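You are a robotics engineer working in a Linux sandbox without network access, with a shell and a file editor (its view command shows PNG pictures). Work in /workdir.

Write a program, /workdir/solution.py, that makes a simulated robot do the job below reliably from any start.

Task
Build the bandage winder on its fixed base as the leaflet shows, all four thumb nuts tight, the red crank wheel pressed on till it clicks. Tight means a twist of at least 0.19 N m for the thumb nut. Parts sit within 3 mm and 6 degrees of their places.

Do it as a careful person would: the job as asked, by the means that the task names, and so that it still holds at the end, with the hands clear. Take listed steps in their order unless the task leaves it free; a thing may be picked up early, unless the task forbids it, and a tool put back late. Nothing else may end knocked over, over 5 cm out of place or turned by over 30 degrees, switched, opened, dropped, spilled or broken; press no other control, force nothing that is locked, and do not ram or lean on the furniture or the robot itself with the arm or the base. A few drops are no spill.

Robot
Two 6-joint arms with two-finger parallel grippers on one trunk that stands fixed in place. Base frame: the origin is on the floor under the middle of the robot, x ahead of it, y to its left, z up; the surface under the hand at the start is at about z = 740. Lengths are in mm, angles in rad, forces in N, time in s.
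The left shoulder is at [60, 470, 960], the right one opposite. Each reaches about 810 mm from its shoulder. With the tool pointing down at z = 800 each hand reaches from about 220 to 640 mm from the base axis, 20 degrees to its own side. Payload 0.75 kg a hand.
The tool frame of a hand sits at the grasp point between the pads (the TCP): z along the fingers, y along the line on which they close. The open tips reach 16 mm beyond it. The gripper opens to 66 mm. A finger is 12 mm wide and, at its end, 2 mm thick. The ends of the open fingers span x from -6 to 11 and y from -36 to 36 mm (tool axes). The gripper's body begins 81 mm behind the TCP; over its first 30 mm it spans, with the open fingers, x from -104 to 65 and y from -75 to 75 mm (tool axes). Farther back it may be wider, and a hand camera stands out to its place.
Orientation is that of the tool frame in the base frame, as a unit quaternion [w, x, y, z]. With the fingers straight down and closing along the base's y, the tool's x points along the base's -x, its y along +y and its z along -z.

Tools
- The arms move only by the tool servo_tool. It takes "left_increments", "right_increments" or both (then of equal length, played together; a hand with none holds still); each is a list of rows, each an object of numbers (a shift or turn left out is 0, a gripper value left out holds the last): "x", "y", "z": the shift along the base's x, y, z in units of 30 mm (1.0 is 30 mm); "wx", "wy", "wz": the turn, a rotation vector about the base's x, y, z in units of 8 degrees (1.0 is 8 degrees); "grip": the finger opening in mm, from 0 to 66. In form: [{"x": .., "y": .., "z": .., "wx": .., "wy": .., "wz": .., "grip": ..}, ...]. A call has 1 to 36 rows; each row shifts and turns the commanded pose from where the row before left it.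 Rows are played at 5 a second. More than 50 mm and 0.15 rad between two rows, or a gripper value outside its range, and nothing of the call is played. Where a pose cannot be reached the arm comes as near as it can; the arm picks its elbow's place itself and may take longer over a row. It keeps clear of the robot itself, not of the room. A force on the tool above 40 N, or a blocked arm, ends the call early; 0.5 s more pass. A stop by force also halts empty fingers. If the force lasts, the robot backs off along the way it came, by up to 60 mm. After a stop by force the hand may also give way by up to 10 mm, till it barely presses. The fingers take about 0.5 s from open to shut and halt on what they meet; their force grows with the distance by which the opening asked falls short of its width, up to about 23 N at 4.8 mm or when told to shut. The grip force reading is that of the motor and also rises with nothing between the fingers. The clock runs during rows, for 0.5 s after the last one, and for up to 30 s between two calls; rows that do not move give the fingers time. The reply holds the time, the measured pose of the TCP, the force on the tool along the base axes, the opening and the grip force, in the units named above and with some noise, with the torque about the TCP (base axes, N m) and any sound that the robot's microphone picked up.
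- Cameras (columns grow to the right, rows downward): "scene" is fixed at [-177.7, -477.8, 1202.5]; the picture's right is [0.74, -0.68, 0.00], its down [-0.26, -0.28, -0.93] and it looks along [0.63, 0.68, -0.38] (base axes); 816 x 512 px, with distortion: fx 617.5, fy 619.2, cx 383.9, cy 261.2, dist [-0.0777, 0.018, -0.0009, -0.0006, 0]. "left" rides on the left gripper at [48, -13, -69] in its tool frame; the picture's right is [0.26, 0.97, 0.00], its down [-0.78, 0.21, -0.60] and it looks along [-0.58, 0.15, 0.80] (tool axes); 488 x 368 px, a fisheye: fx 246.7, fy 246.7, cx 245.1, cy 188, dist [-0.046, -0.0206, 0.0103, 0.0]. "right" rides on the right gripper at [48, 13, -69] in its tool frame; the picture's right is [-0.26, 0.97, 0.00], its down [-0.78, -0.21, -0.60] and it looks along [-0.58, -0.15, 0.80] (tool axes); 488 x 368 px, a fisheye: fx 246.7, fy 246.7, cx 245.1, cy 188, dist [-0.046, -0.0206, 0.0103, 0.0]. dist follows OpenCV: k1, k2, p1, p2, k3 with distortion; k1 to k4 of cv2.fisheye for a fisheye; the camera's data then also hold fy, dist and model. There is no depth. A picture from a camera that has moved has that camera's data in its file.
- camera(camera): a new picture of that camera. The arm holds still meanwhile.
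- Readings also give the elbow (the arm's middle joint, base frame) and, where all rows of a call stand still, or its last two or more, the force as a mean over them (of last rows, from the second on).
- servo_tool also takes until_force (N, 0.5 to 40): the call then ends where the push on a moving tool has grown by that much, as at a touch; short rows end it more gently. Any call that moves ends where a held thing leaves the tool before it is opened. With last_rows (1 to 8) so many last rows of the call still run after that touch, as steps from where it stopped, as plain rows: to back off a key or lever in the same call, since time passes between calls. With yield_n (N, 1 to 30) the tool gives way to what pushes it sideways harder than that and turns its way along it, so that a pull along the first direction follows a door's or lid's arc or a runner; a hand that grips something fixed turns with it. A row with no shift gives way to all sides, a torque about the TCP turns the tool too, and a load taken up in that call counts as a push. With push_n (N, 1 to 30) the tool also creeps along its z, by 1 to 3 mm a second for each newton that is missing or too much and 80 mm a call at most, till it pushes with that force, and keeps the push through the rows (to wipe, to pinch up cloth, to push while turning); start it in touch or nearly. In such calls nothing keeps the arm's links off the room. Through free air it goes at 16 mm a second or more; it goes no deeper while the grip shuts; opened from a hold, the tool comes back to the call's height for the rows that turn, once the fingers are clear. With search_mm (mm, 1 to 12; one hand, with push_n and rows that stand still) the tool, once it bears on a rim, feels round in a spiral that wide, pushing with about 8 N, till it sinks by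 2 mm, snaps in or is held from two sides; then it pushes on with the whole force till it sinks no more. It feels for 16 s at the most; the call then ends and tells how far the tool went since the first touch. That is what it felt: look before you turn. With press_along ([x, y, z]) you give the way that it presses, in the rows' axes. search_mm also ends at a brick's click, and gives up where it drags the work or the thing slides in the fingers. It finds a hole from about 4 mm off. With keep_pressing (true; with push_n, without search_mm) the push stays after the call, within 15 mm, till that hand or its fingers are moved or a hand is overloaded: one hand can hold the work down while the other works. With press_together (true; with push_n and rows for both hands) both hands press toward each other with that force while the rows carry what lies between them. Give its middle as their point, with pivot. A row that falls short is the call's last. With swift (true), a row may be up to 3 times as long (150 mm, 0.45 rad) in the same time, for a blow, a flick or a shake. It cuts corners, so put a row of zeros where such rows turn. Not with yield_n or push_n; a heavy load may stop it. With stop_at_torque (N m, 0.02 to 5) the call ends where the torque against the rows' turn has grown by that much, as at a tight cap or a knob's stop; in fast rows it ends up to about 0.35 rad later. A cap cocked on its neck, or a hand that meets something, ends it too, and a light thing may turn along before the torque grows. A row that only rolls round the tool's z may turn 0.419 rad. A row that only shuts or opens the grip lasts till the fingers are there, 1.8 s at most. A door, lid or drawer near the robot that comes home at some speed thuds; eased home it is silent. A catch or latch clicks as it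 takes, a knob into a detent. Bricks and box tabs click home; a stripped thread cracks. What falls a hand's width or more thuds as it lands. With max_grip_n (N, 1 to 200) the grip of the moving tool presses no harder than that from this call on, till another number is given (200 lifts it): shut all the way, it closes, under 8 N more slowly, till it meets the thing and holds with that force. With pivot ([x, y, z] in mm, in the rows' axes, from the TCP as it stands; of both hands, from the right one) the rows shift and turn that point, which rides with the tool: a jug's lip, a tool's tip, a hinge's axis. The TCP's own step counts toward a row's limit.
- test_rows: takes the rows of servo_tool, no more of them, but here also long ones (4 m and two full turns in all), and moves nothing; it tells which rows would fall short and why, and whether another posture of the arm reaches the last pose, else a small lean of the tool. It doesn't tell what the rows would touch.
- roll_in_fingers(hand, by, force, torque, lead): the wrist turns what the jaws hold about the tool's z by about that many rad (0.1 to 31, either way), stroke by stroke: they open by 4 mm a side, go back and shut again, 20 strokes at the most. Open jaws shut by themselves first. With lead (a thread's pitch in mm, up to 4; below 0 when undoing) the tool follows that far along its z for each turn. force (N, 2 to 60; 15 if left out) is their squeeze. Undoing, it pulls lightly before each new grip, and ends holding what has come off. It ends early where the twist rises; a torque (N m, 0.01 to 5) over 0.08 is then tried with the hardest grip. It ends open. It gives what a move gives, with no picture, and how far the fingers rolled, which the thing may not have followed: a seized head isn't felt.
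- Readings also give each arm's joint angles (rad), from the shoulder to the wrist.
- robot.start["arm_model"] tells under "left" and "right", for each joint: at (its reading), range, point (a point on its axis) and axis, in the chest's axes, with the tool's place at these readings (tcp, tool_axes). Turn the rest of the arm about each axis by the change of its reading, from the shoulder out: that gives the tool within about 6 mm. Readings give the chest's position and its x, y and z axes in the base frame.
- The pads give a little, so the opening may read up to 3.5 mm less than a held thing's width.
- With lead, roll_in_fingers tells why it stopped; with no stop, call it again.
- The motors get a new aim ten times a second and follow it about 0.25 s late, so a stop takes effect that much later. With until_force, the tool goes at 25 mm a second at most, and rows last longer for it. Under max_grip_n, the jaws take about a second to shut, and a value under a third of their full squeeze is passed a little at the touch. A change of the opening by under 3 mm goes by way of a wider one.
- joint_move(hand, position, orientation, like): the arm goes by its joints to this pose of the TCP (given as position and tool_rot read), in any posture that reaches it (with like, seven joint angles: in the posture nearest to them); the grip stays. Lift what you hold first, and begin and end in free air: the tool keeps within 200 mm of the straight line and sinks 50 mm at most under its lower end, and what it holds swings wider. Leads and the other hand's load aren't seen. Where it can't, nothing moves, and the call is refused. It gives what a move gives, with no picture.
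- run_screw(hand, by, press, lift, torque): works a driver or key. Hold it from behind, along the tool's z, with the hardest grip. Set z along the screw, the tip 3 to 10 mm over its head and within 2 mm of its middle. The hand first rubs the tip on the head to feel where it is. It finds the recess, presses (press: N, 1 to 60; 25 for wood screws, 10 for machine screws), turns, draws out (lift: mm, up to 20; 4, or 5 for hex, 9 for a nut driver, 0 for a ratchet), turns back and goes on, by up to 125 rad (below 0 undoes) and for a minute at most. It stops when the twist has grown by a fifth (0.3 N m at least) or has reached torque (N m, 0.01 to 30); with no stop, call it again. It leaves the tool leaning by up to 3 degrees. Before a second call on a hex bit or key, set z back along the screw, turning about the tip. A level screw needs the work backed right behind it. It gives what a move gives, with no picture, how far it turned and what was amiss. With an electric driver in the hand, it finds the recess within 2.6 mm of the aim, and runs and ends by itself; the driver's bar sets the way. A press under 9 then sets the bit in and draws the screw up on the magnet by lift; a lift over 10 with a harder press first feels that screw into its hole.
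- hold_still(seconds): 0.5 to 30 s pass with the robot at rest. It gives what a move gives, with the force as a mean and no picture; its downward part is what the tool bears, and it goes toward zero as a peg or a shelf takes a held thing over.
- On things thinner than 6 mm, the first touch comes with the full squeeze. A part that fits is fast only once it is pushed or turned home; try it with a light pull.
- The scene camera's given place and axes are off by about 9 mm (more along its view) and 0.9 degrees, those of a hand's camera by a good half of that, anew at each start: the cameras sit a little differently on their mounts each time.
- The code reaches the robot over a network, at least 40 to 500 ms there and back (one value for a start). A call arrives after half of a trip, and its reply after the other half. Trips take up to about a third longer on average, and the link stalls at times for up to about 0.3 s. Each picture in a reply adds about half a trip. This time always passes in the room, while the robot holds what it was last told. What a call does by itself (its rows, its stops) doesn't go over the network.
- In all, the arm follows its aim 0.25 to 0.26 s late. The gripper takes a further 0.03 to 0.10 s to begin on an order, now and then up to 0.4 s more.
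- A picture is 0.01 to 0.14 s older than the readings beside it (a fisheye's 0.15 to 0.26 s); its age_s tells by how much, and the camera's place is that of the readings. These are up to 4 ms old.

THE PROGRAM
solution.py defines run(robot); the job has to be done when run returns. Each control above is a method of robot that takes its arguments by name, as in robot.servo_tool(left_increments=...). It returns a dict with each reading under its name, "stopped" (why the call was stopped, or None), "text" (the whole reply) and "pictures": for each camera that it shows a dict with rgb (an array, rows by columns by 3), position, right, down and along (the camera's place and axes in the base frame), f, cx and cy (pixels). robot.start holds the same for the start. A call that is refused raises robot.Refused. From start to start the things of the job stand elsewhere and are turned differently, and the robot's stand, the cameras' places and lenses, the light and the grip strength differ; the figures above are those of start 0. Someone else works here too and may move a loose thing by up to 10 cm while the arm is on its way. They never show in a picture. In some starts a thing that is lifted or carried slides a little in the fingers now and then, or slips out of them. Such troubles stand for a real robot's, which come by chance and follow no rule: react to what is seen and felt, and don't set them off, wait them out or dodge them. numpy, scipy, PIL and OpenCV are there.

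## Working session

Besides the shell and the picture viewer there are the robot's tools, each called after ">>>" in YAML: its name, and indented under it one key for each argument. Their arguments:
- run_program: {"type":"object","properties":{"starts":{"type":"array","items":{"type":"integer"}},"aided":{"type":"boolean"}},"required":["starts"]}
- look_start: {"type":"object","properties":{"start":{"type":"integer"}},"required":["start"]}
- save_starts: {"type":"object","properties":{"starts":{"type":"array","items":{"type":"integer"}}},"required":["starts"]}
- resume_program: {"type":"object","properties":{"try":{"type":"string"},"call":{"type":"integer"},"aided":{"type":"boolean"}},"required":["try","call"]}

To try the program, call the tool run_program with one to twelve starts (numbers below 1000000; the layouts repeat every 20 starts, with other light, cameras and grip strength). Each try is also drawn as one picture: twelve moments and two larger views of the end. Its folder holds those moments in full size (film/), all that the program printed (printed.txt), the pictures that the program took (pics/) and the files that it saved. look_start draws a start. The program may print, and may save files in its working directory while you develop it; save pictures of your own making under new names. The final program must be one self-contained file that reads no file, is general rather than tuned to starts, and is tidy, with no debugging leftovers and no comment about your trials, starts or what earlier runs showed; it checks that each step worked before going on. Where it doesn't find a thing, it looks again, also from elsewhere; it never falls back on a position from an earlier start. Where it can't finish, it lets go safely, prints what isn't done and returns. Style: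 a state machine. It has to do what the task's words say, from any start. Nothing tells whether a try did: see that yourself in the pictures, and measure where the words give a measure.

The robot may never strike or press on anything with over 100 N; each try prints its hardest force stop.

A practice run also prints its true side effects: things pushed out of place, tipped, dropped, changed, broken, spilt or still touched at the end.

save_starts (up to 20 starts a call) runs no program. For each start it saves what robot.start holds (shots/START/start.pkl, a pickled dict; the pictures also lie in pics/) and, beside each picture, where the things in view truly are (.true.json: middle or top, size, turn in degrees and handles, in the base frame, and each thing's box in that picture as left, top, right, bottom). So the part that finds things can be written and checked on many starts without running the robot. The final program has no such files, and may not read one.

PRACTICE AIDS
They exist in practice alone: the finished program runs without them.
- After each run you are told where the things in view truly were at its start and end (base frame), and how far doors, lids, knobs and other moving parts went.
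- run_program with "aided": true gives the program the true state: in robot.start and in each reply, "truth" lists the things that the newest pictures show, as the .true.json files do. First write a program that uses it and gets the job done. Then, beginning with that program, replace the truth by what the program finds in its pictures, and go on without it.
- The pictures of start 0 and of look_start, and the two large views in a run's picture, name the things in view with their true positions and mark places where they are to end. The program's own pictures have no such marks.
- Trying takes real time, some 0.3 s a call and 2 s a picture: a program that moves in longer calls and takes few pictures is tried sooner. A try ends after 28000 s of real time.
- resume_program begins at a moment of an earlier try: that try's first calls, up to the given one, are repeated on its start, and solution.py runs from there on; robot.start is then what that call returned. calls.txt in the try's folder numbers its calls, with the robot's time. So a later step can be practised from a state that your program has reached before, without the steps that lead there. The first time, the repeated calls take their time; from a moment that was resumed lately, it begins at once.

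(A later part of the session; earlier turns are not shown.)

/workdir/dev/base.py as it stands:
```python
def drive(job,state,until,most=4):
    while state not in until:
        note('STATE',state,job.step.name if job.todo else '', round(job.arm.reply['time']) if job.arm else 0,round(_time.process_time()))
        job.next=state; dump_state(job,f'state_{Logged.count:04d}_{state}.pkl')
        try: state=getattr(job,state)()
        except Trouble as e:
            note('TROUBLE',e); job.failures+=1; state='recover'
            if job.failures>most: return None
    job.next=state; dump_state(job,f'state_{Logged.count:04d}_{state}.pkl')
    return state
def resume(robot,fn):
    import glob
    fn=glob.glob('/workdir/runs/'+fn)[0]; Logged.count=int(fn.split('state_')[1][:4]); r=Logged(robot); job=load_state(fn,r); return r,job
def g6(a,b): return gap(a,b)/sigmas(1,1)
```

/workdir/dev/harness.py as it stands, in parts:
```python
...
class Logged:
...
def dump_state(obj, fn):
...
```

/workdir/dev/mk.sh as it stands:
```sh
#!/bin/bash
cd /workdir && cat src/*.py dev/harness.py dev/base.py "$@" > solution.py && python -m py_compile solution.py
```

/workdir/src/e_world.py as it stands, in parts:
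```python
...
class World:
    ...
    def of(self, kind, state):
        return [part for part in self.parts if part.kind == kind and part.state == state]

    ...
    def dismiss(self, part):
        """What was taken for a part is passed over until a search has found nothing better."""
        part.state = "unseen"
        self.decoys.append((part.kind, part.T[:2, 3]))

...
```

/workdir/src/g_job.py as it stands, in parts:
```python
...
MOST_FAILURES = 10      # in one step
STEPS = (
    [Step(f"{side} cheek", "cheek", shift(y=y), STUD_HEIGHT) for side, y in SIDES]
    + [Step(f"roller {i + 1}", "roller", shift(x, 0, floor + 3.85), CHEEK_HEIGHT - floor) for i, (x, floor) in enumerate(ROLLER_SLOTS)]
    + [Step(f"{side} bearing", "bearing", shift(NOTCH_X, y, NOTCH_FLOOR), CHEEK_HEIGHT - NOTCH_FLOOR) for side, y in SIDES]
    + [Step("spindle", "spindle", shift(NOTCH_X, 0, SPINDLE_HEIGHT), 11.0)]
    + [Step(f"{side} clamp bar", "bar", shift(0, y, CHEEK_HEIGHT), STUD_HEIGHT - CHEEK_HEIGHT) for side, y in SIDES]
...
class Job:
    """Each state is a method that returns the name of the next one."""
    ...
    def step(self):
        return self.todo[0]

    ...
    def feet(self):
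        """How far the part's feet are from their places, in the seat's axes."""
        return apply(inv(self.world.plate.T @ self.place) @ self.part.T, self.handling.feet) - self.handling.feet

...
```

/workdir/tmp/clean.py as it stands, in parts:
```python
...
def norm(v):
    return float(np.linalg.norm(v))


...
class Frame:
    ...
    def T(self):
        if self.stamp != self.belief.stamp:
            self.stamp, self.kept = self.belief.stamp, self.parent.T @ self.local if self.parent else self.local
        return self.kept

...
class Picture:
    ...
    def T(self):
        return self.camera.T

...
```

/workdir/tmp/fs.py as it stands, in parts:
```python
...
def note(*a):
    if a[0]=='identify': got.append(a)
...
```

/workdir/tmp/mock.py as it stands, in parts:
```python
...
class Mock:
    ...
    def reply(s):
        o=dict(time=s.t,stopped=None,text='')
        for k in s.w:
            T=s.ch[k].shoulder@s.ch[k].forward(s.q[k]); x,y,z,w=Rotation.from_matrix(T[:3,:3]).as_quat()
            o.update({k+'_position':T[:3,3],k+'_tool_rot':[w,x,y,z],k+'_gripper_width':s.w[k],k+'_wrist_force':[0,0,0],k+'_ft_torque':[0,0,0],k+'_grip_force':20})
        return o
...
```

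View /workdir/runs/024_start11/film.png

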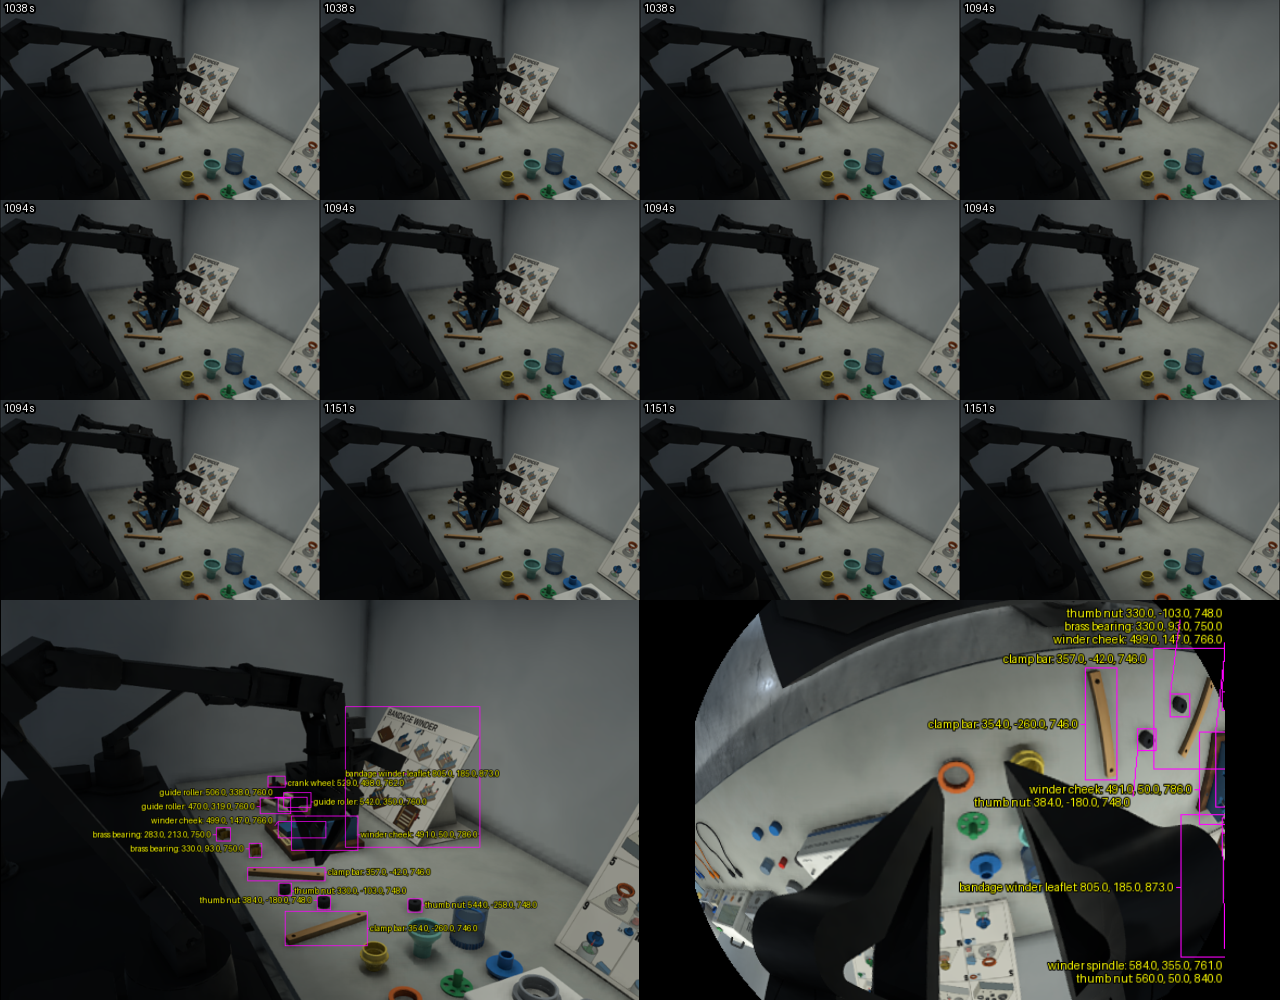

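```bash
cd /workdir && cat > dev/x23.py <<'E'
LIMIT=900
def run(robot):
    job=None; done={}
    try:
        r=Logged(robot); job,state=Job(r),'survey'; job.todo=[STEPS[k] for k in (1,9,10)]
        while state:
            now=max(a.reply['time'] for a in job.world.arms)
            note('STATE',state,job.step.name if job.todo else '',job.failures,round(now),round(_time.process_time()))
            job.next=state; dump_state(job,f'state_{Logged.count:04d}_{state}.pkl')
            try:
                was=state
                if state=='choose': job.to_fetch=[]
                if state=='choose' and job.todo and job.step.kind=='nut' and 'flip' not in done:
                    w=job.world; part=min(w.of('nut','loose'),key=lambda p:norm(p.T[:2,3]-(380,200)))
                    for p in w.of('nut','loose'):
                        if p is not part: w.dismiss(p)
                    part.lie='nut upside down'; w.upset.add('nut'); done['flip']=1
                if state=='run_down':
                    print('run_down at',round(now),'height',round(job.feet()[0,2],1),'failures',job.failures)
                    if job.feet()[0,2]>4: break
                state=getattr(job,state)()
            except (Trouble,robot.Refused) as e:
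                note('TROUBLE',e); print(f'Trouble in {was} at {round(now)}: {str(e)[:60]}'); job.failures+=1; state='recover' if job.part else 'survey'
            if state and (job.failures>MOST_FAILURES or now>LIMIT): state='finish'
    except Exception: note(_tb.format_exc()); print(_tb.format_exc()[-400:])
E
dev/mk.sh dev/x23.py
```

```text
(no output)
```

>>> run_program:
  starts: [11,3]
  aided: true

```text
start 11: the program ran to its end; ended at 688 s after 272 calls; force stops 0; side effects: none; picture: runs/025_start11/film.png
truly, at the start (base frame, mm): winder cheek middle [570.0, -16.0, 768.0], turned 83.0 degrees; brass bearing middle [287.0, 217.0, 750.0], turned -172.0 degrees; clamp bar middle [526.0, -171.0, 746.0], turned 72.0 degrees; winder cheek middle [445.0, -92.0, 768.0], turned -90.0 degrees; brass bearing middle [312.0, 96.0, 750.0], turned -11.0 degrees; clamp bar middle [354.0, -260.0, 746.0], turned 97.0 degrees; guide roller middle [467.0, 322.0, 760.0], turned 20.0 degrees; guide roller middle [505.0, 336.0, 760.0], turned 20.0 degrees; guide roller middle [542.0, 350.0, 760.0], turned 20.0 degrees; winder spindle middle [583.0, 354.0, 761.0], turned 20.0 degrees; thumb nut middle [324.0, 39.0, 748.0], turned -39.0 degrees; thumb nut middle [384.0, -180.0, 748.0], turned 23.0 degrees; thumb nut middle [544.0, -258.0, 748.0], turned -48.0 degrees; thumb nut middle [330.0, -103.0, 748.0], turned 25.0 degrees; crank wheel middle [529.0, 498.0, 762.0], turned 97.0 degrees; notched rest middle [524.0, 343.0, 751.0], turned -70.0 degrees
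truly, at the end (base frame, mm): winder cheek middle [570.0, -16.0, 768.0], turned 83.0 degrees; brass bearing middle [287.0, 217.0, 750.0], turned -172.0 degrees; clamp bar middle [491.0, 50.0, 820.0], turned -90.0 degrees; winder cheek middle [491.0, 50.0, 786.0], turned -90.0 degrees; brass bearing middle [312.0, 96.0, 750.0], turned -11.0 degrees; clamp bar middle [354.0, -260.0, 746.0], turned 97.0 degrees; guide roller middle [467.0, 322.0, 760.0], turned 20.0 degrees; guide roller middle [505.0, 336.0, 760.0], turned 20.0 degrees; guide roller middle [542.0, 350.0, 760.0], turned 20.0 degrees; winder spindle middle [583.0, 354.0, 761.0], turned 20.0 degrees; thumb nut middle [560.0, 50.0, 840.0], turned -113.0 degrees; thumb nut middle [384.0, -180.0, 748.0], turned 23.0 degrees; thumb nut middle [544.0, -258.0, 748.0], turned -48.0 degrees; thumb nut middle [330.0, -103.0, 748.0], turned 25.0 degrees; crank wheel middle [529.0, 498.0, 762.0], turned 97.0 degrees; bandage winder leaflet middle [805.0, 185.0, 873.0], turned -91.0 degrees
Trouble in pick at 222: the bar is not where it was
Trouble in pick at 241: the bar is not where it was
run_down at 456 height 3.3 failures 1.0
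run_down at 688 height 6.2 failures 3.5

start 3: the program ran to its end; ended at 608 s after 230 calls; force stops 1, the hardest at 40 N; side effects: none; picture: runs/025_start3/film.png
truly, at the start (base frame, mm): winder cheek middle [582.0, 126.0, 768.0], turned -179.0 degrees; brass bearing middle [293.0, 140.0, 750.0], turned -139.0 degrees; clamp bar middle [453.0, -226.0, 746.0], turned -87.0 degrees; winder cheek middle [442.0, -151.0, 768.0], turned -107.0 degrees; brass bearing middle [402.0, -85.0, 750.0], turned 176.0 degrees; clamp bar middle [500.0, -282.0, 746.0], turned 84.0 degrees; guide roller middle [399.0, 315.0, 760.0], turned 0.0 degrees; guide roller middle [439.0, 315.0, 760.0], turned 0.0 degrees; guide roller middle [479.0, 315.0, 760.0], turned 0.0 degrees; winder spindle middle [519.0, 305.0, 761.0], turned 0.0 degrees; thumb nut middle [318.0, -103.0, 748.0], turned 166.0 degrees; thumb nut middle [434.0, -336.0, 748.0], turned 179.0 degrees; thumb nut middle [280.0, -236.0, 748.0], turned 44.0 degrees; thumb nut middle [332.0, -292.0, 748.0], turned -128.0 degrees; crank wheel middle [591.0, 310.0, 762.0], turned -2.0 degrees; notched rest middle [460.0, 315.0, 751.0], turned -90.0 degrees
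truly, at the end (base frame, mm): winder cheek middle [582.0, 126.0, 768.0], turned -179.0 degrees; brass bearing middle [293.0, 140.0, 750.0], turned -139.0 degrees; clamp bar middle [453.0, -226.0, 746.0], turned -87.0 degrees; winder cheek middle [441.0, 0.0, 786.0], turned -90.0 degrees; brass bearing middle [402.0, -85.0, 750.0], turned 176.0 degrees; clamp bar middle [440.0, 0.0, 820.0], turned -90.0 degrees; guide roller middle [399.0, 315.0, 760.0], turned 0.0 degrees; guide roller middle [439.0, 315.0, 760.0], turned 0.0 degrees; guide roller middle [479.0, 315.0, 760.0], turned 0.0 degrees; winder spindle middle [519.0, 305.0, 761.0], turned 0.0 degrees; thumb nut middle [510.0, 0.0, 840.0], turned -65.0 degrees; thumb nut middle [434.0, -336.0, 748.0], turned 179.0 degrees; thumb nut middle [280.0, -236.0, 748.0], turned 44.0 degrees; thumb nut middle [332.0, -292.0, 748.0], turned -128.0 degrees; crank wheel middle [591.0, 310.0, 762.0], turned -2.0 degrees; bandage winder leaflet middle [735.0, -57.0, 873.0], turned -82.0 degrees
run_down at 377 height 2.2 failures 1.5
Trouble in insert at 589: the right arm stopped in row 12 (right hand): the force on t
run_down at 608 height 7.1 failures 5.5
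```

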